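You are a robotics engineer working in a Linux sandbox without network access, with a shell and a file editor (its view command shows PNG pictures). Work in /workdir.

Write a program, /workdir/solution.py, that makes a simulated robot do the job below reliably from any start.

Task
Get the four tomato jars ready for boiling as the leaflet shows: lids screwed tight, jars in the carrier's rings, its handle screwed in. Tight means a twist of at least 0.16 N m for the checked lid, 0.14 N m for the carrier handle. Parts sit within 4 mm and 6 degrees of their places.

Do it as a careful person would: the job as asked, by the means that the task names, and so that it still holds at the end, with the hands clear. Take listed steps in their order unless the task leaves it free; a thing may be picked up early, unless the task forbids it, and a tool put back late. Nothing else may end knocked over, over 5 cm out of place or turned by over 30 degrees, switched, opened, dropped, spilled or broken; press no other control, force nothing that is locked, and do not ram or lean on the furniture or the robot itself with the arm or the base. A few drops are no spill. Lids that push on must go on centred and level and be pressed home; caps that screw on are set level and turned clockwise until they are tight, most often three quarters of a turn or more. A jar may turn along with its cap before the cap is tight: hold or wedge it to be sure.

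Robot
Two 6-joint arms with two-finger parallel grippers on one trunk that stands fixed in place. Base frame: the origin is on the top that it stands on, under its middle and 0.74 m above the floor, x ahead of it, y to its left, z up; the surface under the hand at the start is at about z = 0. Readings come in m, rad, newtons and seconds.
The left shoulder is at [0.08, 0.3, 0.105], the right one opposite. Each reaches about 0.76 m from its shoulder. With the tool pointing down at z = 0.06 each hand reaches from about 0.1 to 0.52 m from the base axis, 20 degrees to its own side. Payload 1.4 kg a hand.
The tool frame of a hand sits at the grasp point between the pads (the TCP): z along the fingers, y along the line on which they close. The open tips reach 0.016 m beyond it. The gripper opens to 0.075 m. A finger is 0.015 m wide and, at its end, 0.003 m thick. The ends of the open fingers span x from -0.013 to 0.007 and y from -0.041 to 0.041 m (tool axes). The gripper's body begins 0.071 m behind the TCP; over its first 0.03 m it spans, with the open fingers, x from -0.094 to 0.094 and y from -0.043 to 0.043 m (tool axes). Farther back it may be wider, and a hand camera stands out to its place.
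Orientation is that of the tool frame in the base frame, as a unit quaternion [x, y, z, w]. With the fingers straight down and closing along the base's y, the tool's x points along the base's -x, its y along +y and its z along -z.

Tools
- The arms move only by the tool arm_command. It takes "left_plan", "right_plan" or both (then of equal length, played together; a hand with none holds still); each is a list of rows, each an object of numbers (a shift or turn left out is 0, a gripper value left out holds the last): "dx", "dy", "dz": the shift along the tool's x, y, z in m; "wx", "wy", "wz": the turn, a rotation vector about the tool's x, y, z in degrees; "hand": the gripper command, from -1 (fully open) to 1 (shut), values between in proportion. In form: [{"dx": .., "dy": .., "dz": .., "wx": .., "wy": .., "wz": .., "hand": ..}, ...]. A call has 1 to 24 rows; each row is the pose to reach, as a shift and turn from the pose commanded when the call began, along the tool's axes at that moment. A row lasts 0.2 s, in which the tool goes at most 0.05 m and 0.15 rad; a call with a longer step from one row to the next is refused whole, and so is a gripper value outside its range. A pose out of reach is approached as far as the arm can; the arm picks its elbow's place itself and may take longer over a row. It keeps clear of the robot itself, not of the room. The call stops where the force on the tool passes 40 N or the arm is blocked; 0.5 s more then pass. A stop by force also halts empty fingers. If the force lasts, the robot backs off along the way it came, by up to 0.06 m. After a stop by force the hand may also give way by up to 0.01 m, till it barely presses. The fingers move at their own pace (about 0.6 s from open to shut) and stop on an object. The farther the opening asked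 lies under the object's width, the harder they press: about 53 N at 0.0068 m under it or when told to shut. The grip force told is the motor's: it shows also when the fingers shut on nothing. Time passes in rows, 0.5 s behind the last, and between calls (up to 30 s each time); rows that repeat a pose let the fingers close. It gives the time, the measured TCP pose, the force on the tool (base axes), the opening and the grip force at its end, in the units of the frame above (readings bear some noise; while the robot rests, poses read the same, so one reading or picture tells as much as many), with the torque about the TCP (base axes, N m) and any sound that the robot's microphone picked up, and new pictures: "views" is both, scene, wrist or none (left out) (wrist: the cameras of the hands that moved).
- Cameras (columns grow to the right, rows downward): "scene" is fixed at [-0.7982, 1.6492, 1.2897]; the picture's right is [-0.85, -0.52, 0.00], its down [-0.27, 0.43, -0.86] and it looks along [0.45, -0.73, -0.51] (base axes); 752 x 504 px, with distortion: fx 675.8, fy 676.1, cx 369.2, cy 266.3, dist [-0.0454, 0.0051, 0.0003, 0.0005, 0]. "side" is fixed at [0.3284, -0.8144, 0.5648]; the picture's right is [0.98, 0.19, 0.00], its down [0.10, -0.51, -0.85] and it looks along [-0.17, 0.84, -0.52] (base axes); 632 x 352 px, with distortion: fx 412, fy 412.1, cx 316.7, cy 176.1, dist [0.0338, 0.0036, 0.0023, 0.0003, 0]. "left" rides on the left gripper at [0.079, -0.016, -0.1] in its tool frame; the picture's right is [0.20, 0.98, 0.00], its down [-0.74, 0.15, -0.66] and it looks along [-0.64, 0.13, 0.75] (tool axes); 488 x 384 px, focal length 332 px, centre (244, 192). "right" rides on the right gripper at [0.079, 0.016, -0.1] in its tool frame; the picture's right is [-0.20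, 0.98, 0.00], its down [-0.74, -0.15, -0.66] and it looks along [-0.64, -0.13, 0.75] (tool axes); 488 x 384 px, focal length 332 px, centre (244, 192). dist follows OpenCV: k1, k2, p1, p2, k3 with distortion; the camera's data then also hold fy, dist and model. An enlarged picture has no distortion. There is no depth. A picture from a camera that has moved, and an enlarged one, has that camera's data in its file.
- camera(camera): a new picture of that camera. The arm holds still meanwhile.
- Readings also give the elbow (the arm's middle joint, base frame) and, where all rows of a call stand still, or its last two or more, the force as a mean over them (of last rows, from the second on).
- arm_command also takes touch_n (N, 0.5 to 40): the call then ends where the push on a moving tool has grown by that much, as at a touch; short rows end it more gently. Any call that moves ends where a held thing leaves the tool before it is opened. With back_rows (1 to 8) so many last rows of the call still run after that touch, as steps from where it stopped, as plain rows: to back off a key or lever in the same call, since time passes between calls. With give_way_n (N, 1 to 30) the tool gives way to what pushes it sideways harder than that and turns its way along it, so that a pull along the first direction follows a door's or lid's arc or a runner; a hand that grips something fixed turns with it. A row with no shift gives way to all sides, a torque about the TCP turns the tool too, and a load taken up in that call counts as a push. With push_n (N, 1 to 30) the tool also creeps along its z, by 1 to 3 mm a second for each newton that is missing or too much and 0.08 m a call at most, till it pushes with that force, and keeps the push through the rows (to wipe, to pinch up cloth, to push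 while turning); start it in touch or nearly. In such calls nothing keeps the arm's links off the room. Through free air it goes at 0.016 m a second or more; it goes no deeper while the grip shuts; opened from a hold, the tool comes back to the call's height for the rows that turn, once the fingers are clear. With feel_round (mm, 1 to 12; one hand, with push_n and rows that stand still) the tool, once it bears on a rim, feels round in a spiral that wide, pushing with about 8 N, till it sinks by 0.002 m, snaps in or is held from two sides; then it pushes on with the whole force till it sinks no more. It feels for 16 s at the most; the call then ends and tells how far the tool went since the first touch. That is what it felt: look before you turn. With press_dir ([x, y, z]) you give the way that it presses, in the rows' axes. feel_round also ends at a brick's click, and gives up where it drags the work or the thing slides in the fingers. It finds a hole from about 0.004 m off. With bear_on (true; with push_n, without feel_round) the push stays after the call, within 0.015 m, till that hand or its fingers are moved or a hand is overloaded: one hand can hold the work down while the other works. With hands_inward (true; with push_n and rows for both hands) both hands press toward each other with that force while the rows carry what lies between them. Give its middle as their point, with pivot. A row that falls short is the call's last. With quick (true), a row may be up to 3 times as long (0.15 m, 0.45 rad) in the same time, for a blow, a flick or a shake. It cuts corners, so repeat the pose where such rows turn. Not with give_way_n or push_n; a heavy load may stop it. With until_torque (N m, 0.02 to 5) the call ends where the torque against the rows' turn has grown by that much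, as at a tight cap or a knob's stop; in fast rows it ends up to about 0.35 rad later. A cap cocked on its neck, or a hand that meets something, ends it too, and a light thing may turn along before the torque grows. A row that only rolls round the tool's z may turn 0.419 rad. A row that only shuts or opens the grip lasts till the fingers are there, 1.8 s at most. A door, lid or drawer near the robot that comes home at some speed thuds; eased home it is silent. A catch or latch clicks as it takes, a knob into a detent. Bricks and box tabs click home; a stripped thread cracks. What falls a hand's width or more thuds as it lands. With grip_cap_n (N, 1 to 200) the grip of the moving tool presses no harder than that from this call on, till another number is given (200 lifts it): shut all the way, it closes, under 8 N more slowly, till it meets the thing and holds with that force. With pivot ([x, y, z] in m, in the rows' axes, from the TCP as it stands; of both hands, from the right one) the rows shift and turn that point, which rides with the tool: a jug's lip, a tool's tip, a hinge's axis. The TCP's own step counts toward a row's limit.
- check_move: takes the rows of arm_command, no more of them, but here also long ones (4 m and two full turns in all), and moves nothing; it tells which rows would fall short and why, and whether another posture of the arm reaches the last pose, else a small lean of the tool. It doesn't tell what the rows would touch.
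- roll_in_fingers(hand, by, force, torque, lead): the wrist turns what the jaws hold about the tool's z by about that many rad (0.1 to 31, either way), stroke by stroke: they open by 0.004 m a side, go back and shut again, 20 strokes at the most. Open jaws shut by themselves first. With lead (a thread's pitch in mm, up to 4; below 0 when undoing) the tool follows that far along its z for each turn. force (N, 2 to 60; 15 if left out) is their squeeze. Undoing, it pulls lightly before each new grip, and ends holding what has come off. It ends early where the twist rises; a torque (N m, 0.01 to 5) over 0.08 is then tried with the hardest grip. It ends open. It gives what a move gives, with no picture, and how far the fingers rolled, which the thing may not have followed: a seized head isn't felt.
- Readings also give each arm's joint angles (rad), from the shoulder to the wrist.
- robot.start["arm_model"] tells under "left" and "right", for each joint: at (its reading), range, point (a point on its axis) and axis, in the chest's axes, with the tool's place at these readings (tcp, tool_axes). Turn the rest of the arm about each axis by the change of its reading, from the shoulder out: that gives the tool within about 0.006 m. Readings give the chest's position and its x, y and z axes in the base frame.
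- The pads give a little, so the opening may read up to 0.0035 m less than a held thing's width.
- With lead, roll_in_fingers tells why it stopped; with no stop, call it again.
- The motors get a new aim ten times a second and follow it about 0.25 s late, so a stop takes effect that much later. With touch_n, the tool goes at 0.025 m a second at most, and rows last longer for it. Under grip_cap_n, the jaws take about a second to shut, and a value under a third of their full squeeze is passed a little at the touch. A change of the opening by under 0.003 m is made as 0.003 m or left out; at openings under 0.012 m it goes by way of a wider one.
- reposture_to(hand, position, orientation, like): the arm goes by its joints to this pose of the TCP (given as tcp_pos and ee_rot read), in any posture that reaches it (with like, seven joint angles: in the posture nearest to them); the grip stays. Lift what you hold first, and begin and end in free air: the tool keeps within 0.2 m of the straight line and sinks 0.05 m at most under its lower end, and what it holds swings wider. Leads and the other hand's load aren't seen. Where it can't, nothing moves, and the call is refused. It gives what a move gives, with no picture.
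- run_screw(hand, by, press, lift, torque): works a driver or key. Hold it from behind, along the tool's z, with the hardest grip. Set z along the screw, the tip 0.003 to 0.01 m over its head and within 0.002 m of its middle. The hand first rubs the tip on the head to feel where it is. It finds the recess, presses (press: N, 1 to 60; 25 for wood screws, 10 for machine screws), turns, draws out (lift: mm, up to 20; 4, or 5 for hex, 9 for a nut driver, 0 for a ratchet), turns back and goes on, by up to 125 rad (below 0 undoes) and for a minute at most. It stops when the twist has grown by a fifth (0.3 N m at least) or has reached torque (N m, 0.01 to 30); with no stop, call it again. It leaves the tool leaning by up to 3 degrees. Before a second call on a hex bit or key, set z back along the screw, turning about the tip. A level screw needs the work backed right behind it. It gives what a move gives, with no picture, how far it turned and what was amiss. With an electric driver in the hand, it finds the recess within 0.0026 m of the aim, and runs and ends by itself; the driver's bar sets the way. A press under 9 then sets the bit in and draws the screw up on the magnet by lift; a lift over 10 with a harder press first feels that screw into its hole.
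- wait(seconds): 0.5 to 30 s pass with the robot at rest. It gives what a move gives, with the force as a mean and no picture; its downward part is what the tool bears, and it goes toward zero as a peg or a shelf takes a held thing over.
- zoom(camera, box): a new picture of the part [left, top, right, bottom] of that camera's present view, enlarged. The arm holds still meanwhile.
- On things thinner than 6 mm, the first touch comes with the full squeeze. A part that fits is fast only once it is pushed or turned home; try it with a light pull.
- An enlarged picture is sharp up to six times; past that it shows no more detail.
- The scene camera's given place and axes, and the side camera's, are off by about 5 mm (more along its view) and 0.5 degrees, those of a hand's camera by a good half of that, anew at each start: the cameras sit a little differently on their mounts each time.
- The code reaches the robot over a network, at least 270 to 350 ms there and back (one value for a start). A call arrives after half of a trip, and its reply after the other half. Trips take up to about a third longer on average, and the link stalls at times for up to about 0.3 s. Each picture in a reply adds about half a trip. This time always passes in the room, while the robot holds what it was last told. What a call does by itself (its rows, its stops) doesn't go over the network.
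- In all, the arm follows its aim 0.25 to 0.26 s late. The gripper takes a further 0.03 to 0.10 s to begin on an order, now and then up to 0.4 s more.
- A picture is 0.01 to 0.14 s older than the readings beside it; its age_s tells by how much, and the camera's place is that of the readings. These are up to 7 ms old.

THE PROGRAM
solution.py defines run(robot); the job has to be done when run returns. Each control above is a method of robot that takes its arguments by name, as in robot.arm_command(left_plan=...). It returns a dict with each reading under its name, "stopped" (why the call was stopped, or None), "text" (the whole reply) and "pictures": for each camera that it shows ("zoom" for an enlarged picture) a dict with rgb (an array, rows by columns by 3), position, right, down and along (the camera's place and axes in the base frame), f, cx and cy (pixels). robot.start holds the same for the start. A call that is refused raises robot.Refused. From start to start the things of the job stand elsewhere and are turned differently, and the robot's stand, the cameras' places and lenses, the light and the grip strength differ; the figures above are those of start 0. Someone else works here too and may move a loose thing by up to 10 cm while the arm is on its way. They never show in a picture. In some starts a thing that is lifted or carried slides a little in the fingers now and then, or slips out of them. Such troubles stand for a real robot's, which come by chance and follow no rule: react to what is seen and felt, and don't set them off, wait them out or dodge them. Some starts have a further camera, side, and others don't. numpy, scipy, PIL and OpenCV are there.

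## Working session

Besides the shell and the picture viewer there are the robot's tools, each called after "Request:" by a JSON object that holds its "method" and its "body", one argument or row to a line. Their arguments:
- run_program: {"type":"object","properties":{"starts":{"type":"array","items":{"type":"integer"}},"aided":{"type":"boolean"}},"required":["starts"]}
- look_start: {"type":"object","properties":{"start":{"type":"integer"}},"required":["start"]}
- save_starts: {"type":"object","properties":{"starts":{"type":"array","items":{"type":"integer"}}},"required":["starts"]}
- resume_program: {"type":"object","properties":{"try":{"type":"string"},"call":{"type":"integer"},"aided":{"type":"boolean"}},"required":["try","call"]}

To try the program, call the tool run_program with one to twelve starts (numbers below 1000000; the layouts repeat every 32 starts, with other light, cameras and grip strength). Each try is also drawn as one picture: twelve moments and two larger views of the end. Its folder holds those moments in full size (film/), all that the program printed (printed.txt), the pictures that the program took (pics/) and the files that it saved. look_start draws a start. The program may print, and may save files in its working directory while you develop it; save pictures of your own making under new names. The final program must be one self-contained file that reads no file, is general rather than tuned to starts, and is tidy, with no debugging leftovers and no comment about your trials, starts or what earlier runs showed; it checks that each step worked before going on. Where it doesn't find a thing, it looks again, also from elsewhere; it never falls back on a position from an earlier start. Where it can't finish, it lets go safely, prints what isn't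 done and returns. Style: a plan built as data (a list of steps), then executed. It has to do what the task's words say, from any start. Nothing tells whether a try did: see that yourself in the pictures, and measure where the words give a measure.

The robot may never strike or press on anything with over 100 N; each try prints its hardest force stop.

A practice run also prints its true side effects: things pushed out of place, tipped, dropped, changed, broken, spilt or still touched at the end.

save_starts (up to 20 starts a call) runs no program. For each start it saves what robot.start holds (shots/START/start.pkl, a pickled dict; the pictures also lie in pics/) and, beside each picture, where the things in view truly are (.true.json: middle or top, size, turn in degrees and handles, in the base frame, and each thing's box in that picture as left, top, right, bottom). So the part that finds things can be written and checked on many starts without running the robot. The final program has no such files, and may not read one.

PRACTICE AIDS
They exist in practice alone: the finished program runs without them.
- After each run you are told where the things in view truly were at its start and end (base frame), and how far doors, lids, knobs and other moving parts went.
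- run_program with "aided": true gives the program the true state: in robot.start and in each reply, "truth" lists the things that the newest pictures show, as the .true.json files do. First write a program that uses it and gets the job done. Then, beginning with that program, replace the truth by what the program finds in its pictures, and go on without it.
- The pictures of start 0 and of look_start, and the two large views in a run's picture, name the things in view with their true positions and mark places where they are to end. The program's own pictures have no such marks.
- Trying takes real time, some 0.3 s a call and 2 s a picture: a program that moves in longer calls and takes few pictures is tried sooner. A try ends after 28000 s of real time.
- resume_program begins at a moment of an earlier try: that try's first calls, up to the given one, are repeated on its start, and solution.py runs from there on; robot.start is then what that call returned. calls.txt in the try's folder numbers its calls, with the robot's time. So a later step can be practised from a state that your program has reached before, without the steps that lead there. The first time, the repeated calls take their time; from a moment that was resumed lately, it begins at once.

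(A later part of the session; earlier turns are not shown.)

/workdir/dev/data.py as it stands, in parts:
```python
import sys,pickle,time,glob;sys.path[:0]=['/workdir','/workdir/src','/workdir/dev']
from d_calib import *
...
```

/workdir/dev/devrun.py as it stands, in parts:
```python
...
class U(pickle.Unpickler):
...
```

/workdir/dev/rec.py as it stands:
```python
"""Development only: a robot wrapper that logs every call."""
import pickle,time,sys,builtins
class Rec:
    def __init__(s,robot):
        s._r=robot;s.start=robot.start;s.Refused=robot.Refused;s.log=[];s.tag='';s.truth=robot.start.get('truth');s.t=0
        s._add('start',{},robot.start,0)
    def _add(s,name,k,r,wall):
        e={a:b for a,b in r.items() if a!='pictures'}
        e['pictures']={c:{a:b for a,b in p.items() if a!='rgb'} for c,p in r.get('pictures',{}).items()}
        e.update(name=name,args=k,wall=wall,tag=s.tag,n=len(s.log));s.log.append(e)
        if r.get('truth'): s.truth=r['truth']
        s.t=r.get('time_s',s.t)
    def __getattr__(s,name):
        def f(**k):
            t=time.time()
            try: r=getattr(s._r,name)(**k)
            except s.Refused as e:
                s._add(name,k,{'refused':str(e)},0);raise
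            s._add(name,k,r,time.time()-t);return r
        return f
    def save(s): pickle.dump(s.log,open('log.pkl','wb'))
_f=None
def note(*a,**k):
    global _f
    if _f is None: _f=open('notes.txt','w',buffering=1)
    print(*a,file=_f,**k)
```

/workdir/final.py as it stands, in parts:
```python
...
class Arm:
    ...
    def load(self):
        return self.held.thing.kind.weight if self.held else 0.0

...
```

```bash
cd /workdir && cat src/j_main.py; cat dev/devrun.py; cat dev/ev.py
```

```text
from i_skill import *  # DEV
# ---------------------------------------------------------------------------
# The steps of the job
# ---------------------------------------------------------------------------

SET_HEIGHT = {JAR: PLATE_H + JAR_H / 2, LID: 0.091, HANDLE: 0.084}
TIGHT_HEIGHT = {LID: 0.087, HANDLE: 0.078}
LID_TURN, HANDLE_TURN = rad(280), rad(8 * 360)
LID_TORQUES, HANDLE_TORQUES = (0.3, 0.55), (0.25, 0.32)  # N m, with a margin for the friction of the joints
STUD = "stud"
TRIES = 7


@contextlib.contextmanager
def reported(aim):
    """Print a trouble that comes up on the way to an aim, and go on."""
    try:
        yield
    except Trouble as trouble:
        print(f"Trying to {aim}: {trouble}.")
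        trace("TROUBLE", aim, trouble)  # DEV


def seat_pose(cell, kind, seat):
    """Where a part is when it has just been set in its place."""
    if kind is LID:
        under = cell.seated(JAR, seat).at
    else:
        under = apply(cell.carrier, cell.rings[seat] if kind is JAR else np.zeros(3))
    return pose([*under[:2], SET_HEIGHT[kind]])


def open_seats(cell):
    """The kinds and seats that could take a part now."""
    seats = [(LID if cell.seated(JAR, k) else JAR, k) for k in range(len(RINGS)) if not cell.seated(LID, k)]
    return seats or [(HANDLE, STUD)] * (not cell.seated(HANDLE, STUD))


def map_table(cell):
    """Find the carrier, calibrate both arms on it, and find all else."""
    for arm in cell.arms:
        arm.errors = ERROR_MEAN.copy()
        if arm.T[2, 3] < 0.15:
            arm.follow([arm.q, arm.q - [0, 0.35, 0, 0, 0, 0]])
    views = cell.survey(0.12 * (cell.surveys > 0))
    sightings = list(filter(None, (sight_carrier(view, [0.3, 0], 0.28) for view in views if view.q[0] > 0)))
    if not sightings:
        raise Trouble("did not find the carrier")
    guess = laid_flat(max(sightings, key=lambda sighting: sighting.holes.sum()).carrier())
    cell.carrier, sightings = calibrate(cell.arms, sightings, guess)
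    cell.calibrate_arms(sightings)
    for arm in cell.arms:
        arm.white = white_of([view for view in views if view.arm is arm])
    for view in views:
        view.refresh()
    cell.leaflet = find_leaflet(views)
    if cell.leaflet is None:
        raise Trouble("did not find the leaflet")
    cell.boards, cell.trivets = find_boards(views), find_trivet(views)
    cell.rings = RINGS[np.argsort(-norm(apply(cell.carrier, RINGS) - foot("left")))]
    find_parts(cell, views)


def find_parts(cell, views):
    """Find the loose parts in these pictures; while some are missing, in new ones from other places."""
    likely = [(kind, seat_pose(cell, kind, seat)) for kind, seat in open_seats(cell)]
    try:
        for shaken in (0.12, 0.2, None):
            if cell.take_stock(views, likely) or shaken is None:
                break
            views = cell.survey(shaken)
    finally:
        cell.mapped = True
    for kind, seat in open_seats(cell):
        for thing in cell.loose(kind):
            if norm(thing.at - seat_pose(cell, kind, seat)[:3, 3]) < 0.012:
                with reported(f"see if the {kind.name} has got to its place"):
                    confirm(cell, cell.nearer_arm(thing.at), thing, seat)


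def choose(cell, kind, goal, rise=LIFT):
    """The loose part to take next: of those that are easy to bring, the one nearest to the carrier."""
    things = sorted(cell.loose(kind), key=lambda thing: norm(thing.at - cell.carrier[:3, 3]))
    if not things:
        raise Trouble(f"did not find a loose {kind.name}")
    costs = []
    for thing in things[:len(things) * (len(things) > 1)]:
        costs.append(first_move(cell, thing, goal[None], rise)[0])
        if costs[-1] < (2.5 if norm(thing.at - cell.carrier[:3, 3]) < 0.16 else 1) * RELAY_COST:
            return thing
    return things[np.argmin(costs or [0])]


def confirm(cell, arm, thing, seat):
    """Look whether a part that was let go sits upright in its place."""
    place = seat_pose(cell, thing.kind, seat)
    thing.T, thing.seat = place, seat
    there = False
    try:
        seen = cell.inspect(arm, thing, 3)
        off = thing.at - place[:3, 3]
        there = (seen and norm(off[:2]) < (0.009 if thing.kind is HANDLE else 0.005) and angle(thing.T[:3, 2], Z) < 0.1
                 and (-0.005 < off[2] < 0.008 if thing.kind is JAR else -0.009 < off[2] < 0.004))
        trace("confirm", thing, seen, there, off * 1e3)  # DEV
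    finally:
        thing.seat = seat if there else None
    if not there:
        raise Trouble(f"the {thing.kind.name} does not sit in its place")
    thing.T = pose([*thing.at[:2], place[2, 3]])


def measure(cell, arm, thing):
    """Measure anew where a seated part is, with the jar under a lid; returns the height that it was seen at."""
    stack = [(other, other.at[2]) for other in cell.things if other.seat == thing.seat]
    if not cell.inspect(arm, thing, 4):
        thing.seat = None
        raise Trouble(f"the {thing.kind.name} is no longer where it was")
    trace("again", thing)  # DEV
    x, y, height = thing.at
    for other, z in stack:
        other.T = pose([x, y, z])
    return height


def measure_load(cell, arm):
    """Measure all four jars anew, and place the carrier by them."""
    tops = [cell.seated(LID, k) or cell.seated(JAR, k) for k in range(len(RINGS))]
    for top in tops:
        measure(cell, arm, top)
    places = np.array([top.at for top in tops]) * [1, 1, 0]
    cell.carrier = pose(places.mean(0), rot(2, np.arctan2(np.cross(cell.rings, places)[:, 2].sum(), (cell.rings * places).sum())))


def look_again(cell, arm, thing):
    """Measure a seated part anew, and the whole load if it has shifted."""
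    was = thing.at
    height = measure(cell, arm, thing)
    if norm((thing.at - was)[:2]) > 0.0045 and thing.kind is not HANDLE:
        measure_load(cell, arm)
    return height


def follow_carrier(cell):
    """Look where the carrier stands now, until a picture shows it where it is expected."""
    seen = np.zeros((0, 1, 3))
    for _ in range(5):
        mark = Thing(LID, pose(apply(cell.carrier, cell.empty_rings().mean(0) + PLATE_H * Z)))
        view = cell.look_at(cell.nearer_arm(mark.at), mark, lambda ways: 4 * ramp(angle(ways, seen), 0.3, 0.1).sum(0), (0.05, 0.15, 0.3), True)
        seen = np.r_[seen, [[view.T[:3, 3] - mark.at]]]
        was, (carrier, holes) = cell.carrier, cell.carrier_in(view)
        trace("ring", untwist(inv(was) @ carrier)[[0, 1, 5]] * [1e3, 1e3, 57], round(holes, 1))  # DEV
        if holes > 4:
            cell.move_carrier(carrier)
            if norm((carrier - was)[:3, 3]) < 0.008:
                return
    raise Trouble("the carrier is no longer where it was")


def seat_jar(cell, seat):
    follow_carrier(cell)
    place = seat_pose(cell, JAR, seat)
    arm = fetch(cell, choose(cell, JAR, place), place[None])
    T = bring_over(cell, arm, place[None])
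    carrier, holes = cell.carrier_in(cell.view(arm))
    trace("under", untwist(inv(cell.carrier) @ carrier)[[0, 1, 5]] * [1e3, 1e3, 57], round(holes, 1))  # DEV
    if holes < -2 or holes > 4 and norm((carrier - cell.carrier)[:3, 3]) > 0.006:
        follow_carrier(cell)
        T = bring_over(cell, arm, seat_pose(cell, JAR, seat)[None])
    put_home(cell, arm, T, RING_TOP - PLATE_H, 0.004)
    confirm(cell, arm, let_go(arm), seat)


def set_lid(cell, seat):
    jar = cell.seated(JAR, seat)
    lid = choose(cell, LID, seat_pose(cell, LID, seat))
    if all(norm((other.at - jar.at)[:2]) > JAR_R for other in cell.loose(LID)):
        look_again(cell, cell.nearer_arm(lid.at), jar)
    places = seat_pose(cell, LID, seat)[None]
    arm = fetch(cell, lid, places)
    put_home(cell, arm, bring_over(cell, arm, places, base=jar), 0.006, 0.002)
    confirm(cell, arm, let_go(arm), seat)


def run_lid_down(cell, seat):
    """Pressed down, the jar stays still until the lid is nearly tight."""
    lid = cell.seated(LID, seat)
    lid.T = pose([*lid.at[:2], TIGHT_HEIGHT[LID]])
    arm = plan_strokes(cell, lid, LID_TURNS)[0]
    look_again(cell, arm, lid)
    screw(cell, lid, plan_strokes(cell, lid, LID_TURNS), LID_TURN - lid.turned, 20, (0.16, 0.16), 0.3)
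    lid.down = True


def tighten_lid(cell, seat):
    """One hand holds the jar while the other turns the lid."""
    lid, jar = cell.seated(LID, seat), cell.seated(JAR, seat)
    look_again(cell, cell.nearer_arm(lid.at), lid)
    (helper, pinch, T), strokes = plan_held_strokes(cell, lid, jar)
    stand_before(cell, helper, pinch, T)
    take_hold(cell, helper, pinch, T, "jar")
    trace("pinched", jar, np.array([-unit(helper.T[:3, 2] * [1, 1, 0]) @ (helper.T - T)[:3, 3]]) * 1e3)  # DEV
    with cell.risking(T):
        tight = screw(cell, lid, strokes, 2 * np.pi, 8, LID_TORQUES, 0.09, helper)
    cell.park(cell.other(helper))
    open_fingers(helper, pinch)
    helper.glide(backed(T, pinch.back), 0.015)
    check_tight(cell, cell.other(helper), lid, tight)


def check_tight(cell, arm, thing, tight):
    """A part is tight if the torque ended its turning, and it is seen to be down on its seat."""
    if not tight:
        raise Trouble(f"the {thing.kind.name} turns on and on")
    if look_again(cell, arm, thing) > TIGHT_HEIGHT[thing.kind] + 0.003:
        raise Trouble(f"the {thing.kind.name} is not seen to be screwed home")
    thing.tight = True


def set_handle(cell, seat):
    rise = 0.095
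    handle = choose(cell, HANDLE, seat_pose(cell, HANDLE, seat), rise)
    measure_load(cell, cell.nearer_arm(handle.at))
    places = seat_pose(cell, HANDLE, seat)[None]
    arm = fetch(cell, handle, places, rise)
    set_on_stud(cell, arm, bring_over(cell, arm, places, rise))
    confirm(cell, arm, let_go(arm), seat)


def tighten_handle(cell, seat):
    handle = cell.seated(HANDLE, seat)
    handle.T = pose([*handle.at[:2], (SET_HEIGHT[HANDLE] + TIGHT_HEIGHT[HANDLE]) / 2])
    arm = plan_strokes(cell, handle, KNOB_TURNS)[0]
    look_again(cell, arm, handle)
    tight = screw(cell, handle, plan_strokes(cell, handle, KNOB_TURNS), HANDLE_TURN, 5, HANDLE_TORQUES, 0.2)
    check_tight(cell, arm, handle, tight)


def unload(cell, arm):
    """Put what a hand holds on a free place; failing that, on whatever is under it."""
    thing = arm.held.thing
    for _ in range(3):
        with reported(f"put the {thing.kind.name} down"):
            if arm.held:
                arm.glide(room_above(cell, arm, arm.T, LIFT), 0.015)
                put_down(cell, arm, np.concatenate([free_places(cell, thing, upright, 150) for upright in (True, False)
                                                    if thing.kind is not (HANDLE if upright else LID)]))
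    if arm.held:
        arm.lower(0)
        let_go(arm)


def clear_hands(cell):
    """Put down what is held, and draw both arms back."""
    for arm in cell.arms:
        with reported(f"clear the {arm.hand} hand"):
            if arm.held:
                unload(cell, arm)
            elif arm.T[2, 3] < 0.16:
                arm.set_grip(max(arm.width, min(arm.width + 0.016, OPENING)))
                ways = np.array([backed(arm.T, 0.05), backed(arm.T, 0.025), raised(arm.T, 0.03), arm.T])
                arm.glide(ways[np.argmax(arm.reach(ways)[1] > 0.01)], 0.015)
    for arm in cell.arms:
        with reported(f"draw the {arm.hand} arm back"):
            cell.park(arm)


def recover(cell):
    """After a trouble, empty the hands and look over the whole table again."""
    clear_hands(cell)
    if cell.rings is None:
        return
    cell.mapped = False
    views = cell.survey()
    if len(cell.empty_rings()):
        carrier, hits, misses = max((track_carrier(view, cell.carrier, cell.empty_rings()) for view in views), key=lambda found: found[1])
        carrier = carrier if hits > 5 else None
    else:
        carrier = find_full_carrier(views, cell.carrier)
    trace("carrier", None if carrier is None else untwist(inv(cell.carrier) @ carrier)[[0, 1, 5]] * [1e3, 1e3, 57])  # DEV
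    if carrier is not None and norm((carrier - cell.carrier)[:3, 3]) > 0.012:
        cell.move_carrier(carrier)
    find_parts(cell, views)


class Step:
    def __init__(self, name, act, done, *args):
        self.name, self.act, self.done, self.args = name, act, done, args
        self.tries = 0


def make_plan():
    def is_(kind, state):
        return lambda cell, seat: bool(getattr(cell.seated(kind, seat), state, False))
    plan = [Step("find the carrier and the parts", map_table, lambda cell: cell.rings is not None)]
    plan += [Step(f"stand jar {k + 1} in its ring", seat_jar, is_(JAR, "upright"), k) for k in range(4)]
    for k in range(4):
        plan += [Step(f"set lid {k + 1} on its jar", set_lid, is_(LID, "upright"), k),
                 Step(f"screw lid {k + 1} down", run_lid_down, is_(LID, "down"), k),
                 Step(f"tighten lid {k + 1}", tighten_lid, is_(LID, "tight"), k)]
    return plan + [Step("set the handle on its stud", set_handle, is_(HANDLE, "upright"), STUD),
                   Step("screw the handle tight", tighten_handle, is_(HANDLE, "tight"), STUD)]


def carry_out(cell, plan):
    """Do the first step that is not done, again and again; returns the steps that remain."""
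    while True:
        remaining = [step for step in plan if not step.done(cell, *step.args)]
        if not remaining or remaining[0].tries == TRIES:
            return remaining
        step = remaining[0]
        step.tries += 1
        trace("STEP", step.name)  # DEV
        with reported(step.name):
            step.act(cell, *step.args)
            continue
        with reported("find the parts again"):
            recover(cell)


def run(robot):
    cell = Cell(robot)
    remaining = carry_out(cell, make_plan())
    clear_hands(cell)
    print("Not done: " + "; ".join(step.name for step in remaining) if remaining else "All done.")
"""Development only: runs the job with logs, and can go on from a saved step."""
import os,sys,pickle,time,traceback,glob,io
import g_cell,h_plan,i_skill,j_main
from j_main import *
from rec import *
np.set_printoptions(precision=1,suppress=True,linewidth=250)
G={}
NAMES={'JAR':JAR,'LID':LID,'HANDLE':HANDLE}
class P(pickle.Pickler):
    def persistent_id(s,o):
        if isinstance(o,Rec): return 'robot'
        if isinstance(o,Kind): return o.name.upper()
        if isinstance(o,Sighting): return 'none'
class U(pickle.Unpickler):
    def persistent_load(s,k): return G.get('robot') if k=='robot' else NAMES.get(k)
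def true_of(t):
    r=G['robot'];c=[x for x in (r.truth or []) if x['name'].split()[-1]==t.kind.name]
    if not c: return ''
    x=min(c,key=lambda x:norm(t.at-x['centre']));return f" err{(t.at-x['centre'])*1e3} tt{x['tilt']} ty{x['yaw']:.0f}"
def fmt(w,prev):
    if isinstance(w,Thing): return f"{w.kind.name}{(w.at*1e3).round().astype(int)} t{np.degrees(angle(w.T[:3,2],Z)):.0f} h{np.degrees(np.arctan2(w.T[1,2],w.T[0,2])):.0f}"+true_of(w)
    if isinstance(w,Arm): return f"{w.hand[0]}{w.T[:3,3]*1e3} F{w.force} M{w.torque[2]:.2f} w{w.width*1e3:.1f} g{w.grip_force:.0f}"
    if isinstance(w,np.ndarray) and w.shape==(4,4) and isinstance(prev,Arm): return f"off{(prev.T-w)[:3,3]*1e3} {np.degrees(norm(untwist(inv(w)@prev.T)[3:])):.1f}deg"
    if isinstance(w,str) and '\n' in w: return ' | '.join(l for l in w.split('\n') if not l.startswith(('left_','right_','time_s','chest','truth','right joints','left joints')))[:400]
    if isinstance(w,tuple): return ' '.join(str(np.round(np.asarray(x)*1e3).astype(int)) for x in w)
    return str(w)
def trace(*words):
    r=G['robot'];n=G['base']+len(r.log)-1
    note(f"{r.t:6.1f} c{n} v{len(G['views'])}",*[fmt(w,p) for w,p in zip(words,(None,)+words)])
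    if words[0] in('STEP','MARK'):
        with open(f'state_{r.t:.1f}.pkl','wb') as f: P(f).dump((G['cell'],n))
        save()
def save():
    G['robot'].save();pickle.dump(G['views'],open('views.pkl','wb'))
for m in (g_cell,h_plan,i_skill,j_main): m.trace=trace
_view=Cell.view
def view(s,arm,*a):
    v=_view(s,arm,*a);G['views'].append(dict(hand=arm.hand,q=v.q,f=v.f,centre=v.centre,width=v.width,load=v.load,T=v.T,tool=v.tool,white=arm.white,n=len(G['robot'].log)-1,truth=G['robot'].truth,free=cv2.imencode('.png',v.free)[1],jpg=cv2.imencode('.jpg',v.rgb,[1,97,cv2.IMWRITE_JPEG_SAMPLING_FACTOR,cv2.IMWRITE_JPEG_SAMPLING_FACTOR_444])[1]));return v
Cell.view=view
def begin(robot):
    r=G['robot']=Rec(robot);G['views']=[];G['base']=0
    if robot.start.get('time_s',1)==0: cell=Cell(r)
    else:
        no=os.getcwd().split('start')[-1];f=min(sorted(glob.glob(f"/workdir/runs/*_start{no}/state_*.pkl"))[::-1],key=lambda f:abs(float(f.split('state_')[1][:-4])-robot.start['time_s']));note('from',f,robot.start['time_s'])
        cell,G['base']=U(open(f,'rb')).load()
    G['cell']=cell;return cell
def runner(job):
    def run(robot):
        cell=begin(robot)
        try: job(cell)
        except Exception: print(traceback.format_exc()[-600:]);note(traceback.format_exc())
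        save();print('t %.0f cpu %.0f'%(G['robot'].t,time.process_time()))
    return run
@runner
def run(cell):
    remaining=carry_out(cell,make_plan());trace('MARK');clear_hands(cell)
    print("Not done from: "+remaining[0].name if remaining else "All done.")
"""true relative turn of each lid on its jar, and the handle's history"""
import pickle,sys,glob,numpy as np
def ev(run,hist=False):
    L=pickle.load(open(run+'/log.pkl','rb'));S={};H=[];last=None
    for e in L:
        T=e.get('truth')
        if not T or not e['pictures']: continue
        J=[x for x in T if x['name']=='tomato jar' and x['tilt']<5]
        C=[x for x in T if x['name']=='jar carrier']
        for x in T:
            if x['name']=='checked lid' and 0.08<x['centre'][2]<0.095:
                for j in J:
                    if np.hypot(*(np.array(j['centre'])-x['centre'])[:2])<0.005:
                        k=[k for k in S if np.hypot(*(np.array(k)-j['centre'][:2]))<0.02] or [tuple(j['centre'][:2])]
                        S.setdefault(k[0],[]).append((x['centre'][2],x['yaw']-j['yaw'],x['tilt']))
            if x['name']=='carrier handle' and x['tilt']<40:
                h=(x['centre'],x['yaw'],x['tilt'],C and C[0]['centre'][:2],C and C[0]['yaw'])
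                if h[:3]!=last: H.append((e['n'],)+h)
                last=h[:3]
    out=[]
    for k,v in S.items():
        v=[a for a in v if a[0]<0.0915]
        out.append(f"z{v[0][0]*1e3:.0f}>{v[-1][0]*1e3:.0f}:{(v[0][1]-v[-1][1])%360:.0f}"+(f"t{v[-1][2]}" if v[-1][2] else ''))
    print(run.split('/')[-1],' '.join(out))
    if hist:
        for h in H: print('  ',h)
if __name__=='__main__':
    for r in sorted(glob.glob(f'/workdir/runs/{sys.argv[1]}*')): ev(r,len(sys.argv)>2)
```

```bash
cd /workdir && for s in 33 34 35 39 40 45 48 51 52 56 61 63; do echo "== $s"; awk '/STEP screw the handle tight/{f=1} f' runs/037_start$s/notes.txt | grep -E "stroke" | awk '{n++; a[n]=$0} END{print n" lines"; for(i=n-3;i<=n;i++) print a[i]}' | cut -c1-170; done
```

```text
== 33
20 lines
1811.3 c847 v170 stroke l[326.9 143.  141.6] F[2.8 0.  8.8] M0.09 w30.4 g50 123 None
1830.8 c855 v170 stroke l[327.  141.3 140.8] F[ 0.6  3.1 12. ] M0.15 w30.4 g45 123 None
1846.8 c861 v170 stroke l[322.  140.4 141.9] F[0.5 2.2 0.3] M-0.15 w30.4 g50 87 stopped in row 17 (left hand): the torque grew by the amount
1858.3 c867 v170 stroke l[322.6 129.  142.3] F[-1.2  0.8 -0.4] M-0.07 w30.4 g44 8 stopped in row 7 (left hand): the torque grew by the amount 
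== 34
20 lines
2329.0 c1085 v232 stroke l[337.1  30.2 138.6] F[-3.2  4.9  7.6] M0.05 w30.7 g54 123 None
2343.6 c1091 v232 stroke l[337.6  29.7 139.7] F[-2.8  2.5  7.8] M0.08 w30.7 g52 122 None
2358.2 c1097 v232 stroke l[334.9  29.8 140.6] F[-1.6  1.1  0. ] M-0.02 w30.7 g54 76 stopped in row 15 (left hand): the torque grew by the amount
2366.8 c1102 v232 stroke l[333.3  25.9 142.5] F[-0.9  0.3  0.3] M-0.06 w30.3 g52 1 stopped in row 3 (left hand): the torque grew by the amount 
== 35
20 lines
1840.2 c845 v175 stroke l[333.2 132.3 141. ] F[ 0.9  1.5 12.4] M0.14 w30.7 g60 123 None
1858.0 c851 v175 stroke l[333.3 132.3 140.7] F[-2.5  4.4  6.9] M0.10 w30.3 g59 123 None
1873.3 c857 v175 stroke l[329.8 130.5 141.8] F[-2.   3.9 -0.1] M-0.19 w30.3 g53 90 stopped in row 17 (left hand): the torque grew by the amount
1885.7 c864 v175 stroke l[330.2 121.2 142. ] F[-0.6  1.1  1.4] M-0.07 w30.3 g54 6 stopped in row 6 (left hand): the torque grew by the amount 
== 39
20 lines
2221.8 c1057 v231 stroke r[ 321.2 -143.3  140.2] F[-3.1 -2.   5.6] M0.11 w30.7 g51 123 None
2237.1 c1063 v231 stroke r[ 321.3 -143.5  140.8] F[-0.8 -0.9  8.3] M0.12 w30.3 g50 122 None
2251.1 c1069 v231 stroke r[ 322.6 -146.3  142.3] F[0.  1.  3.7] M-0.07 w30.3 g46 78 stopped in row 15 (right hand): the torque grew by the amoun
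2259.8 c1074 v231 stroke r[ 327.3 -148.2  142.9] F[2.7 1.5 4. ] M-0.05 w30.3 g46 1 stopped in row 3 (right hand): the torque grew by the amount
== 40
20 lines
2184.9 c1077 v220 stroke l[327.  139.6 141.8] F[0.1 0.4 7.2] M0.06 w30.4 g50 123 None
2200.2 c1083 v220 stroke l[326.7 139.6 141.9] F[-1.6  3.7  7.1] M0.06 w30.4 g55 123 None
2215.1 c1089 v220 stroke l[324.  138.3 141.9] F[ 2.  -0.4  3.3] M-0.08 w30.4 g55 93 stopped in row 19 (left hand): the torque grew by the amount
2225.9 c1095 v220 stroke l[325.  129.3 142.1] F[ 0.  -0.5  1.3] M-0.05 w30.4 g51 2 stopped in row 3 (left hand): the torque grew by the amount 
== 45
21 lines
2176.1 c1065 v230 stroke l[351.4  90.9 141.8] F[-4.4  2.8  6.2] M0.08 w30.5 g50 118 None
2191.4 c1072 v230 stroke l[351.1  90.6 140.3] F[0.1 1.2 7.6] M0.02 w30.5 g50 117 None
2206.6 c1079 v230 stroke l[346.1  89.6 141.7] F[ 1.6 -0.2  2.5] M-0.11 w30.5 g50 55 stopped in row 11 (left hand): the torque grew by the amount
2216.2 c1085 v230 stroke l[346.1  85.5 142.7] F[ 1.1 -1.5  2.8] M0.01 w30.4 g45 3 stopped in row 4 (left hand): the torque grew by the amount 
== 48
20 lines
2011.9 c955 v221 stroke l[386.5 139.8 140.3] F[-6.1  1.8  5.8] M0.07 w30.6 g58 123 None
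2027.4 c961 v221 stroke l[386.2 139.2 140. ] F[-3.5  1.9  9. ] M0.04 w30.6 g55 122 None
2042.1 c967 v221 stroke l[384.  138.3 140.9] F[ 2.3 -1.5  3.4] M-0.09 w30.7 g60 74 stopped in row 15 (left hand): the torque grew by the amount
2051.6 c973 v221 stroke l[384.  132.5 140.8] F[-4.5  3.1  0. ] M-0.10 w30.6 g59 0 stopped in row 3 (left hand): the torque grew by the amount 
== 51
20 lines
1807.7 c848 v173 stroke r[251.1 -92.7 140.3] F[-1.6  1.6 13.8] M0.10 w30.7 g58 123 None
1823.9 c854 v173 stroke r[251.  -92.6 141.5] F[-3.4 -0.4  8.4] M0.08 w30.4 g56 123 None
1839.2 c860 v173 stroke r[252.  -95.1 141.6] F[-0.8 -0.1  2. ] M-0.07 w30.4 g52 93 stopped in row 18 (right hand): the torque grew by the amoun
1850.7 c867 v173 stroke r[259.4 -94.9 142.2] F[ 0.2 -0.5  1.6] M-0.08 w30.2 g52 1 stopped in row 3 (right hand): the torque grew by the amount
== 52
20 lines
2002.5 c919 v191 stroke r[236.8 -95.9 141.7] F[3.7 0.8 8.6] M0.05 w30.9 g50 123 None
2017.0 c925 v191 stroke r[237.2 -96.  141.8] F[ 2.   0.6 11.9] M0.12 w30.7 g50 123 None
2030.8 c931 v191 stroke r[238.7 -98.3 142.2] F[-3.7 -3.6  0. ] M-0.07 w30.4 g50 74 stopped in row 15 (right hand): the torque grew by the amoun
2038.8 c936 v191 stroke r[241.5 -98.6 142.4] F[-0.1  0.4  1. ] M-0.11 w30.4 g45 1 stopped in row 3 (right hand): the torque grew by the amount
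== 56
20 lines
1908.9 c888 v195 stroke l[239.7 146.1 142.8] F[ 0.1 -1.3  5.2] M0.09 w30.7 g49 123 None
1923.5 c894 v195 stroke l[239.5 146.5 141.7] F[ 2.1 -2.7  7.8] M0.08 w30.5 g50 123 None
1938.8 c900 v195 stroke l[237.5 146.8 142.1] F[-1.2  1.7 -0.3] M0.02 w30.5 g47 90 stopped in row 17 (left hand): the torque grew by the amount
1948.3 c905 v195 stroke l[234.3 142.6 143. ] F[ 1.9 -1.5  2.9] M-0.01 w30.5 g51 0 stopped in row 3 (left hand): the torque grew by the amount 
== 61
20 lines
2350.8 c1062 v212 stroke l[243.5  96.4 141.1] F[-0.4  2.8  8.7] M0.09 w30.4 g52 123 None
2366.4 c1068 v212 stroke l[243.9  97.1 142.5] F[-0.6  2.4  5.1] M0.06 w30.4 g52 123 None
2384.5 c1077 v212 stroke l[240.4  96.7 142.2] F[0.3 0.2 2.6] M0.01 w30.8 g52 79 stopped in row 16 (left hand): the torque grew by the amount
2393.6 c1082 v212 stroke l[235.6  92.5 142. ] F[-0.3 -1.   1.5] M-0.05 w30.4 g51 0 stopped in row 3 (left hand): the torque grew by the amount 
== 63
22 lines
2336.4 c1116 v241 stroke l[378.3  23.4 139.9] F[0.2 2.4 7.5] M0.15 w30.6 g51 110 None
2351.9 c1123 v241 stroke l[378.   22.6 140.4] F[-1.2  3.   7.2] M0.11 w30.2 g50 111 None
2366.2 c1129 v241 stroke l[374.   21.8 141.6] F[-2.7  3.3 -0.2] M-0.04 w30.2 g46 65 stopped in row 13 (left hand): the torque grew by the amount
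2375.7 c1135 v241 stroke l[372.3  16.  141.5] F[ 0.5  0.2 -0.2] M-0.07 w30.6 g48 0 stopped in row 3 (left hand): the torque grew by the amount 
```

```bash
cd /workdir/dev && python3 ev.py 037_start33 h | tail -12; cat rec.py; cat lt.py; ls ../runs/037_start33
```

```text
037_start33 z91>87:270 z91>87:270 z91>87:271 z91>87:270
   (697, [0.327, 0.138, 0.176], 177.0, 2, [0.326, 0.136], -96.0)
   (700, [0.33, 0.139, 0.176], 176.0, 0, [0.326, 0.136], -96.0)
   (707, [0.331, 0.138, 0.104], 176.0, 1, [0.326, 0.136], -96.0)
   (712, [0.328, 0.14, 0.091], 176.0, 2, [0.326, 0.136], -96.0)
   (717, [0.327, 0.139, 0.091], 176.0, 2, [0.326, 0.136], -96.0)
   (727, [0.329, 0.137, 0.084], 176.0, 0, [0.329, 0.137], -94.0)
   (871, [0.33, 0.135, 0.078], 178.0, 0, [0.33, 0.135], -94.0)
"""Development only: a robot wrapper that logs every call."""
import pickle,time,sys,builtins
class Rec:
    def __init__(s,robot):
        s._r=robot;s.start=robot.start;s.Refused=robot.Refused;s.log=[];s.tag='';s.truth=robot.start.get('truth');s.t=0
        s._add('start',{},robot.start,0)
    def _add(s,name,k,r,wall):
        e={a:b for a,b in r.items() if a!='pictures'}
        e['pictures']={c:{a:b for a,b in p.items() if a!='rgb'} for c,p in r.get('pictures',{}).items()}
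        e.update(name=name,args=k,wall=wall,tag=s.tag,n=len(s.log));s.log.append(e)
        if r.get('truth'): s.truth=r['truth']
        s.t=r.get('time_s',s.t)
    def __getattr__(s,name):
        def f(**k):
            t=time.time()
            try: r=getattr(s._r,name)(**k)
            except s.Refused as e:
                s._add(name,k,{'refused':str(e)},0);raise
            s._add(name,k,r,time.time()-t);return r
        return f
    def save(s): pickle.dump(s.log,open('log.pkl','wb'))
_f=None
def note(*a,**k):
    global _f
    if _f is None: _f=open('notes.txt','w',buffering=1)
    print(*a,file=_f,**k)
# lid turn relative to its jar after each stroke
import pickle,sys,glob,numpy as np
for d in sorted(glob.glob(f'/workdir/runs/{sys.argv[1]}_start*')):
    L=pickle.load(open(d+'/log.pkl','rb'));N=[l for l in open(d+'/notes.txt') if len(l.split())>3 and l.split()[1][0]=='c'];b=int(N[0].split()[1][1:]) if 'STEP' in N[0] else 0;o=[];step=''
    def rel(n,p):
        a,j=[min([x for x in L[n]['truth'] if x['name'].endswith(k)],key=lambda x:np.linalg.norm(p-x['centre'])) for k in('lid','jar')];return a['yaw']-j['yaw'],j['yaw'],np.array(a['centre'])
    for l in N:
        w=l.split();n=int(w[1][1:])-b
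        if w[3] in('STEP','MARK'):
            step=l
            if o and 'tighten lid' in l: o.append('||')
            elif o and 'screw lid' not in l: print(d.split('start')[-1],*o);o=[]
        if w[3]=='confirm' and w[4].startswith('lid') and 'True True' in l: r0,j0,p=rel(n,np.array(l.split('[')[1].split(']')[0].split(),float)/1e3)
        if w[3]=='stroke' and 'lid' in step:
            r,j,p=rel(n,p);k=[i for i,x in enumerate(w) if x[0]=='g' and x[1:].isdigit()][0]
            o.append('%d(%s%s j%d)'%((r0-r)%360,w[k+1],'' if w[k+2]=='None' else '!'+w[k-2][1:],(j0-j+180)%360-180));j0=j
calls.txt
film
film.png
log.pkl
notes.txt
pics
printed.txt
solution.py
state_0.0.pkl
state_1052.3.pkl
state_1148.4.pkl
state_1232.4.pkl
state_1298.6.pkl
state_1390.1.pkl
state_1508.6.pkl
state_184.0.pkl
state_1868.4.pkl
state_243.3.pkl
state_296.3.pkl
state_358.9.pkl
state_427.5.pkl
state_503.9.pkl
state_578.9.pkl
state_667.9.pkl
state_773.4.pkl
state_834.8.pkl
state_922.4.pkl
state_985.8.pkl
views.pkl
```

```bash
cd /workdir/dev && cat > hh.py <<'E'
import pickle,sys,glob,numpy as np
for run in sorted(glob.glob(f'/workdir/runs/{sys.argv[1]}*')):
    L=pickle.load(open(run+'/log.pkl','rb'));H=[]
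    for e in L:
        T=e.get('truth')
        if not T: continue
        C=[x for x in T if x['name']=='jar carrier'];h=[x for x in T if x['name']=='carrier handle']
        if C and h and h[0]['tilt']<10 and h[0]['centre'][2]<0.0875 and np.hypot(*(np.array(h[0]['centre'])-C[0]['centre'])[:2])<0.004:
            v=(h[0]['centre'][2],(h[0]['yaw']-C[0]['yaw'])%360,C[0]['yaw'])
            if not H or H[-1][1:]!=v: H.append((e['n'],)+v)
    print(run[-8:],H[:2],'...',H[-4:])
E
python3 hh.py 037
```

```text
_start33 [(724, 0.085, 271.0, -95.0), (725, 0.084, 269.0, -94.0)] ... [(847, 0.079, 129.0, -94.0), (855, 0.078, 7.0, -94.0), (861, 0.078, 279.0, -94.0), (867, 0.078, 272.0, -94.0)]
_start34 [(962, 0.087, 258.0, -90.0), (963, 0.085, 258.0, -90.0)] ... [(1076, 0.079, 219.0, -90.0), (1085, 0.079, 96.0, -90.0), (1091, 0.078, 334.0, -90.0), (1097, 0.078, 258.0, -90.0)]
_start35 [(730, 0.084, 315.0, -90.0), (752, 0.084, 192.0, -90.0)] ... [(845, 0.079, 158.0, -90.0), (851, 0.078, 36.0, -90.0), (857, 0.078, 306.0, -90.0), (864, 0.078, 300.0, -90.0)]
_start39 [(942, 0.087, 323.0, 172.0), (944, 0.084, 323.0, 172.0)] ... [(1051, 0.079, 285.0, 172.0), (1057, 0.079, 163.0, 172.0), (1063, 0.078, 41.0, 172.0), (1069, 0.078, 323.0, 172.0)]
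_start40 [(960, 0.084, 313.0, -85.0), (961, 0.084, 312.0, -85.0)] ... [(1077, 0.079, 152.0, -85.0), (1083, 0.078, 30.0, -85.0), (1089, 0.078, 301.0, -86.0), (1095, 0.078, 300.0, -86.0)]
_start45 [(930, 0.087, 205.0, 74.0), (931, 0.085, 205.0, 74.0)] ... [(1058, 0.079, 133.0, 74.0), (1065, 0.079, 16.0, 74.0), (1072, 0.078, 258.0, 74.0), (1079, 0.078, 205.0, 74.0)]
_start48 [(834, 0.084, 198.0, -4.0), (857, 0.084, 75.0, -4.0)] ... [(955, 0.079, 36.0, -4.0), (961, 0.078, 274.0, -4.0), (966, 0.078, 273.0, -4.0), (967, 0.078, 200.0, -5.0)]
_start51 [(730, 0.085, 225.0, -20.0), (732, 0.084, 225.0, -20.0)] ... [(842, 0.079, 187.0, -20.0), (848, 0.079, 65.0, -20.0), (854, 0.078, 303.0, -20.0), (860, 0.078, 211.0, -20.0)]
_start52 [(804, 0.084, 324.0, -85.0), (806, 0.084, 323.0, -84.0)] ... [(913, 0.079, 281.0, -84.0), (919, 0.079, 159.0, -84.0), (925, 0.078, 36.0, -84.0), (931, 0.078, 323.0, -84.0)]
_start56 [(761, 0.087, 293.0, -86.0), (762, 0.084, 293.0, -86.0)] ... [(882, 0.079, 253.0, -86.0), (888, 0.079, 131.0, -86.0), (894, 0.078, 8.0, -86.0), (900, 0.078, 278.0, -86.0)]
_start61 [(948, 0.084, 8.0, -87.0), (970, 0.084, 245.0, -87.0)] ... [(1056, 0.079, 332.0, -87.0), (1062, 0.079, 209.0, -87.0), (1068, 0.078, 87.0, -87.0), (1077, 0.078, 7.0, -87.0)]
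_start63 [(983, 0.084, 104.0, 92.0), (1006, 0.084, 354.0, 92.0)] ... [(1110, 0.079, 29.0, 92.0), (1116, 0.079, 278.0, 92.0), (1123, 0.078, 168.0, 92.0), (1129, 0.078, 104.0, 92.0)]
```

```bash
cd /workdir && grep -n -B14 -A3 "TROUBLE" runs/037_start34/notes.txt | cut -c1-220 | head -120
```

```text
290-1695.6 c786 v175 again lid[376  67  86] t3 h-135 err[ 0.6  0.6 -1.5] tt0 ty70
291-1701.3 c790 v177 inspect lid[297 -11  86] t2 h78 err[ 0.6 -0.3 -0.9] tt0 ty-14 2 2 0.77
292-1701.3 c790 v177 again lid[297 -11  86] t2 h78 err[ 0.6 -0.3 -0.9] tt0 ty-14
293-1707.5 c794 v179 inspect lid[295  70  86] t2 h29 err[ 0.2  0.9 -0.8] tt0 ty18 2 2 0.76
294-1707.5 c794 v179 again lid[295  70  86] t2 h29 err[ 0.2  0.9 -0.8] tt0 ty18
295-1717.7 c798 v181 inspect handle[ 406 -130   20] t92 h88 err[ 0.7 -0.5  0.5] tt93 ty105 2 1 0.27
296-1720.9 c800 v182 inspect handle[ 405 -131   21] t93 h87 err[ 0.1 -0.6  1.6] tt93 ty105 3 2 0.37
297-1720.9 c800 v182 plan handle[ 405 -131   21] t93 h87 err[ 0.1 -0.6  1.6] tt93 ty105 2.92 right 16 [ 270 -158   14] [ 939 -342   32]
298-1735.8 c803 v183 last look handle[ 406 -131   21] t94 h88 err[ 1.  -1.3  1.9] tt93 ty105 True
299-1744.5 c809 v183 at grip r[ 407.3 -127.5   26.4] F[-3.4 -4.   7.1] M-0.01 w26.3 g0 off[ 1.2 -1.   0.1] 0.4deg
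300-1745.8 c810 v183 closed r[ 405.6 -126.2   26.3] F[ 1.6 -2.   6.6] M0.03 w8.9 g54
301-1753.2 c813 v184 in hand handle[ 267 -159  161] t89 h-20 err[-2.6  1.3  1.5] tt89 ty-137 False [0. 0. 0. 0. 0. 0.]
302-1762.2 c819 v184 hover r[ 273.9 -159.6   34.7] F[2.  2.5 0. ] M0.01 w8.9 g54 off[-0.3 -0.1  1.2] 0.2deg
303-1769.6 c821 v184 down r[ 273.9 -160.3   31.8] F[-1.3  0.8  5.7] M0.02 w8.9 g54 off[-0.3 -0.7 12.3] 0.5deg True handle[ 267 -159  161] t89 h-20 err[ -5.6   1.3 137.5] tt88 ty-134
304:1769.6 c821 v184 TROUBLE set the handle on its stud the handle did not come to rest where it should
305-1774.9 c824 v185 in hand handle[ 319 -184  160] t89 h-1 err[-3.1 -1.2  1.4] tt89 ty-105 False [0. 0. 0. 0. 0. 0.]
306-1782.9 c829 v185 hover r[ 324.5 -182.4   35.3] F[-3.  -1.9 -0.2] M0.00 w8.9 g54 off[-0.   0.6  1.7] 0.2deg
307-1790.4 c831 v185 down r[ 326.5 -182.9   32.2] F[-1.9 -1.2  0.5] M-0.04 w8.9 g54 off[ 2.   0.1 12.7] 0.7deg True handle[ 319 -184  160] t89 h-1 err[ -6.1  -2.2 135.4] tt88 ty-111
308:1790.4 c831 v185 TROUBLE put the handle down the handle did not come to rest where it should
309-1796.0 c834 v186 in hand handle[ 317 -186  162] t88 h40 err[-2.1 -2.9  1.3] tt89 ty-59 False [0. 0. 0. 0. 0. 0.]
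310-1806.1 c841 v186 hover r[ 323.1 -179.9   34.3] F[0.5 0.9 0.8] M-0.05 w8.9 g54 off[-0.3  0.2  0.7] 0.3deg
311-1813.6 c843 v186 down r[ 325.6 -177.6   32.2] F[-0.7 -0.1 -2.9] M-0.02 w8.9 g54 off[ 2.2  2.6 12.6] 1.1deg True handle[ 317 -186  162] t88 h40 err[ -8.1  -7.9 137.3] tt88 ty-68
312:1813.6 c843 v186 TROUBLE put the handle down the handle did not come to rest where it should
313-1819.7 c846 v187 in hand handle[ 197 -211  143] t89 h100 err[ 1.6 -4.   1.8] tt90 ty15 False [0. 0. 0. 0. 0. 0.]
314-1828.4 c852 v187 hover r[ 194.  -203.1   35.3] F[-0.2 -0.3 -0.5] M0.04 w8.9 g54 off[-0.2  0.5  1.7] 0.1deg
315-1835.8 c854 v187 down r[ 194.6 -202.9   27.4] F[1.8 0.2 4.5] M-0.03 w8.9 g54 off[0.3 0.7 7.8] 0.4deg True handle[ 197 -211  143] t89 h100 err[  2.6  -8.  122.8] tt91 ty24
```

```bash
cd /workdir/dev && cat tt.py lg.py; python3 tt.py 037_34 818:822 handle; python3 lg.py 037_34 817:823 | cut -c1-330; python3 tt.py 037_34 850:858 handle;python3 lg.py 037_34 851:857 | cut -c1-330
```

```text
# true place of the thing of a kind nearest to the moving tool, per call
import pickle,sys,numpy as np
np.set_printoptions(precision=1,suppress=True,linewidth=250)
L=pickle.load(open(f"/workdir/runs/{sys.argv[1].replace('_','_start')}/log.pkl",'rb'))
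for e in eval('L[%s]'%sys.argv[2]):
    a=e['args'];h='left' if 'left_plan' in a else 'right'
    if e['name']!='arm_command' or 'refused' in e: continue
    p=np.array(e[h+'_tcp_pos']);o=[]
    for k in sys.argv[3:]:
        c=[x for x in e.get('truth') or [] if x['name'].endswith(k)]
        if c: x=min(c,key=lambda x:np.linalg.norm(p-x['centre']));o.append(f"{k}{(np.array(x['centre'])*1e3).round().astype(int)}t{x['tilt']}y{x['yaw']:.0f}")
    print(e['n'],h[0],len(a[h+'_plan']),*[k[:5] for k in a if 'plan' not in k and k!='press_dir'],p*1e3,'F',*np.round(e[h+'_force']).astype(int),'w%.1f'%(e[h+'_width']*1e3),*o,(e['stopped'] or '')[:30])
import pickle,sys,numpy as np
np.set_printoptions(precision=1,suppress=True,linewidth=250)
L=pickle.load(open(f"/workdir/runs/{sys.argv[1].replace('_','_start')}/log.pkl",'rb'))
for e in eval('L[%s]'%sys.argv[2]):
    a=e['args'];h='left' if 'left_plan' in a else 'right'
    if e['name']!='arm_command': print(e['n'],e['name']);continue
    if 'refused' in e: print(e['n'],e['refused']);continue
    t=' | '.join(l for l in e['text'].split('\n') if not l.startswith(('left_','right_','time_s','chest','truth','right joints','left joints')))[:260]
    r=a[h+'_plan'];print(e['n'],h[0],len(r),np.array([r[-1][k]*m for k,m in zip(('dx','dy','dz','wx','wy','wz'),(1e3,)*3+(1,)*3)]),r[0].get('hand',''),[k for k in a if 'plan' not in k and k!='press_dir'],np.array(e[h+'_tcp_pos'])*1e3,e[h+'_force'],e[h+'_torque'][2],e[h+'_width'],t)
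818 r 1 [ 271.1 -156.4   37.1] F 1 -1 0 w8.9 handle[ 273 -159   30]t87y-151 
819 r 1 [ 270.7 -157.3   34.1] F 2 2 0 w8.9 handle[ 272 -160   27]t87y-150 
820 r 14 push_ [ 270.7 -157.8   31.4] F 0 0 3 w8.9 handle[ 273 -160   24]t88y-135 
821 r 14 push_ [ 270.7 -158.    31.2] F -1 1 6 w8.9 handle[ 273 -160   24]t88y-134 
817 r 1 [ 2.2  1.5  1.3 -0.1  0.1 -0.1]  [] [ 270.8 -157.4   38.8] [-0.5, -3.1, -1.5] 0.03 0.0089 
818 r 1 [ 1.2  0.3  2.  -0.2  0.1  0.3]  [] [ 271.1 -156.4   37.1] [1.0, -0.8, 0.5] 0.02 0.0089 
819 r 1 [ 1.1 -0.8  1.9  0.   0.   0.4]  [] [ 270.7 -157.3   34.1] [2.0, 2.5, 0.0] 0.01 0.0089 
820 r 14 [ 0.  0.  0.  0.  0. -0.]  ['push_n'] [ 270.7 -157.8   31.4] [-0.1, -0.3, 3.3] 0.02 0.0089 
821 r 14 [ 0.  0. -0.  0. -0.  0.]  ['push_n'] [ 270.7 -158.    31.2] [-1.3, 0.8, 5.7] 0.02 0.0089 
822 r 10 [ -82.6   -0.8 -113.3   -0.    -0.     0. ]  [] [ 270.9 -156.2  169.3] [-0.4, -2.9, -3.9] 0.02 0.0089 
850 r 1 [ 194.8 -197.1   42.9] F 3 -2 0 w8.9 handle[ 194 -204   32]t89y-2 
851 r 1 [ 195.  -197.7   40.8] F -1 -1 -1 w8.9 handle[ 193 -204   30]t89y0 
852 r 1 [ 195.1 -197.7   38.5] F 0 0 0 w8.9 handle[ 194 -204   28]t89y0 
853 r 14 push_ [ 195.  -197.    30.7] F 0 -1 5 w8.9 handle[ 194 -203   21]t91y23 
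854 r 14 push_ [ 195.6 -197.6   30.6] F 2 0 4 w8.9 handle[ 194 -203   20]t91y24 
855 r 1 [ 195.8 -197.2   30.1] F 0 0 2 w25.9 handle[ 187 -206   16]t90y-173 
856 r 3 [ 200.6 -220.7   60.2] F -2 2 -2 w25.9 handle[ 185 -207   14]t88y-168 
857 r 22 [ 161.4 -428.1  265.4] F 0 0 -3 w74.7 handle[ 185 -207   14]t88y-168 
851 r 1 [ 2.5 -0.2  1.3 -0.1  0.2  0.1]  [] [ 195.  -197.7   40.8] [-1.3, -0.6, -1.3] 0.0 0.0089 
852 r 1 [ 1.7 -0.1  1.2  0.1  0.1 -0.1]  [] [ 195.1 -197.7   38.5] [-0.2, -0.3, -0.5] 0.04 0.0089 
853 r 14 [ 0.  0.  0. -0.  0. -0.]  ['push_n'] [ 195.  -197.    30.7] [-0.3, -0.9, 5.4] 0.0 0.0089 
854 r 14 [ 0.  0.  0. -0.  0.  0.]  ['push_n'] [ 195.6 -197.6   30.6] [1.8, 0.2, 4.5] -0.03 0.0089 
855 r 1 [ 0. -0. -0.  0. -0. -0.] 0.30666666666666653 [] [ 195.8 -197.2   30.1] [0.3, -0.1, 1.9] 0.01 0.0259 
856 r 3 [ -0.6  -0.7 -40.8   0.6   0.1   0.1]  [] [ 200.6 -220.7   60.2] [-2.1, 1.5, -1.8] -0.07 0.0259 
```

```bash
cd /workdir/dev && cat > st.py <<'E'
import sys,glob,pickle
sys.path[:0]=['/workdir/src','/workdir/dev']
from devrun import *
def load(run,t=None):
    fs=sorted(glob.glob(f"/workdir/runs/{run.replace('_','_start')}/state_*.pkl"),key=lambda f:float(f.split('state_')[1][:-4]))
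    f=fs[-1] if t is None else min(fs,key=lambda f:abs(float(f.split('state_')[1][:-4])-t))
    return U(open(f,'rb')).load()[0]
if __name__=='__main__':
    for d in sorted(glob.glob(f'/workdir/runs/{sys.argv[1]}_start*')):
        s=d.split('start')[-1]
        c=load(sys.argv[1]+'_'+s)
        L=pickle.load(open(d+'/log.pkl','rb'))
        T={}
        for e in L[:100]:
            for x in e.get('truth') or []:
                if 'board' in x['name']: T[tuple(x['centre'][:2])]=x['yaw']
        print(s,[(tuple((B[:2,3]*1e3).round().astype(int).tolist()),round(float(np.degrees(np.arctan2(B[1,0],B[0,0]))))) for B in c.boards],T)
E
python3 st.py 037; python3 st.py 035; python3 st.py 034
```

```text
33 [((318, -129), 0), ((336, 363), 3)] {(0.336, 0.362): -88.0, (0.319, -0.129): -90.0}
34 [((288, -426), 6), ((60, -453), 6)] {(0.335, 0.277): -90.0, (0.335, -0.223): -90.0}
35 [((336, -123), 0), ((321, 393), 3)] {(0.324, 0.394): -86.0, (0.335, -0.123): -90.0}
39 [((285, -372), 0), ((276, 129), 3)] {(0.285, -0.373): -90.0, (0.277, 0.129): -86.0, (0.165, -0.413): -90.0}
40 [((300, 363), -6), ((348, -114), 6)] {(0.3, 0.363): -97.0, (0.346, -0.116): -86.0, (0.215, 0.417): -90.0}
45 [((336, 327), 0), ((333, -171), 0)] {(0.335, 0.327): -90.0, (0.335, -0.173): -90.0, (0.215, -0.213): -90.0}
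48 [((327, 378), 0), ((336, -123), 0)] {(0.327, 0.379): -90.0, (0.335, -0.123): -90.0}
51 [((336, -324), 0), ((330, 165), 6)] {(0.335, -0.323): -90.0, (0.329, 0.164): -84.0}
52 [((339, -330), 3), ((336, 177), 0)] {(0.34, -0.329): -89.0, (0.335, 0.177): -90.0, (0.215, -0.363): -90.0, (0.215, 0.217): -90.0, (0.102, -0.298): -90.0}
56 [((339, -132), 3), ((318, 402), -6)] {(0.341, -0.132): -88.0, (0.321, 0.403): -96.0, (0.215, 0.417): -90.0}
61 [((336, 378), 0), ((336, -123), 0)] {(0.335, 0.377): -90.0, (0.335, -0.123): -90.0, (0.215, 0.417): -90.0}
63 [((342, 285), 3), ((336, -222), 0)] {(0.342, 0.284): -88.0, (0.335, -0.223): -90.0}
1 [] {(0.336, 0.362): -88.0, (0.319, -0.129): -90.0}
11 [((345, -165), 0), ((324, 336), 9)] {(0.325, 0.339): -81.0, (0.344, -0.163): -91.0, (0.215, -0.213): -90.0, (0.215, 0.367): -90.0}
15 [((300, 327), 6), ((345, -162), -3)] {(0.3, 0.327): -83.0, (0.346, -0.162): -93.0}
17 [((333, -342), -9), ((339, 186), -3)] {(0.335, -0.342): -98.0, (0.339, 0.187): -93.0, (0.215, -0.363): -90.0}
18 [((333, -141), 0), ((321, 399), 12)] {(0.323, 0.4): -78.0, (0.332, -0.142): -90.0}
22 [((312, -240), 0), ((336, 279), 0)] {(0.335, 0.277): -90.0, (0.311, -0.243): -90.0}
23 [((333, -270), 0)] {(0.335, -0.273): -90.0, (0.334, 0.238): -83.0, (0.215, 0.267): -90.0}
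24 [((339, -132), 3), ((318, 402), -6)] {(0.341, -0.132): -88.0, (0.321, 0.403): -96.0}
26 [((297, -168), -3), ((285, 327), 0)] {(0.285, 0.327): -90.0, (0.298, -0.167): -93.0}
3 [((336, -123), 0), ((321, 393), 3)] {(0.324, 0.394): -86.0, (0.335, -0.123): -90.0, (0.215, 0.417): -90.0, (0.215, -0.163): -90.0}
5 [((339, 387), 3), ((330, -129), -3)] {(0.337, 0.39): -86.0, (0.327, -0.128): -92.0, (0.215, 0.417): -90.0}
8 [((345, -117), 3), ((300, 363), -6)] {(0.3, 0.363): -97.0, (0.346, -0.116): -86.0}
13 [((333, -174), 0), ((336, 327), 0)] {(0.335, 0.327): -90.0, (0.335, -0.173): -90.0}
16 [((330, 378), 0), ((336, -123), 0)] {(0.327, 0.379): -90.0, (0.335, -0.123): -90.0}
19 [((336, -321), 0), ((330, 165), 6)] {(0.335, -0.323): -90.0, (0.329, 0.164): -84.0, (0.215, -0.363): -90.0}
2 [((333, -222), 0), ((333, 279), 0)] {(0.335, 0.277): -90.0, (0.335, -0.223): -90.0, (0.215, -0.263): -90.0}
20 [((339, -327), 3), ((336, 180), -3)] {(0.34, -0.329): -89.0, (0.335, 0.177): -90.0}
24 [((339, -132), 3), ((321, 405), -6)] {(0.341, -0.132): -88.0, (0.321, 0.403): -96.0}
29 [((336, 378), 0), ((336, -123), 0)] {(0.335, 0.377): -90.0, (0.335, -0.123): -90.0}
3 [((336, -123), 0), ((324, 393), 3)] {(0.324, 0.394): -86.0, (0.335, -0.123): -90.0, (0.215, 0.417): -90.0, (0.215, -0.163): -90.0}
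31 [((336, -222), 0), ((342, 285), 3)] {(0.342, 0.284): -88.0, (0.335, -0.223): -90.0, (0.215, 0.317): -90.0}
4 [((321, 369), -3), ((336, -123), 0)] {(0.323, 0.369): -93.0, (0.335, -0.123): -90.0, (0.215, 0.417): -90.0}
7 [((285, -372), 0)] {(0.285, -0.373): -90.0, (0.277, 0.129): -86.0}
8 [((345, -117), 3), ((300, 363), -6)] {(0.3, 0.363): -97.0, (0.346, -0.116): -86.0}
```

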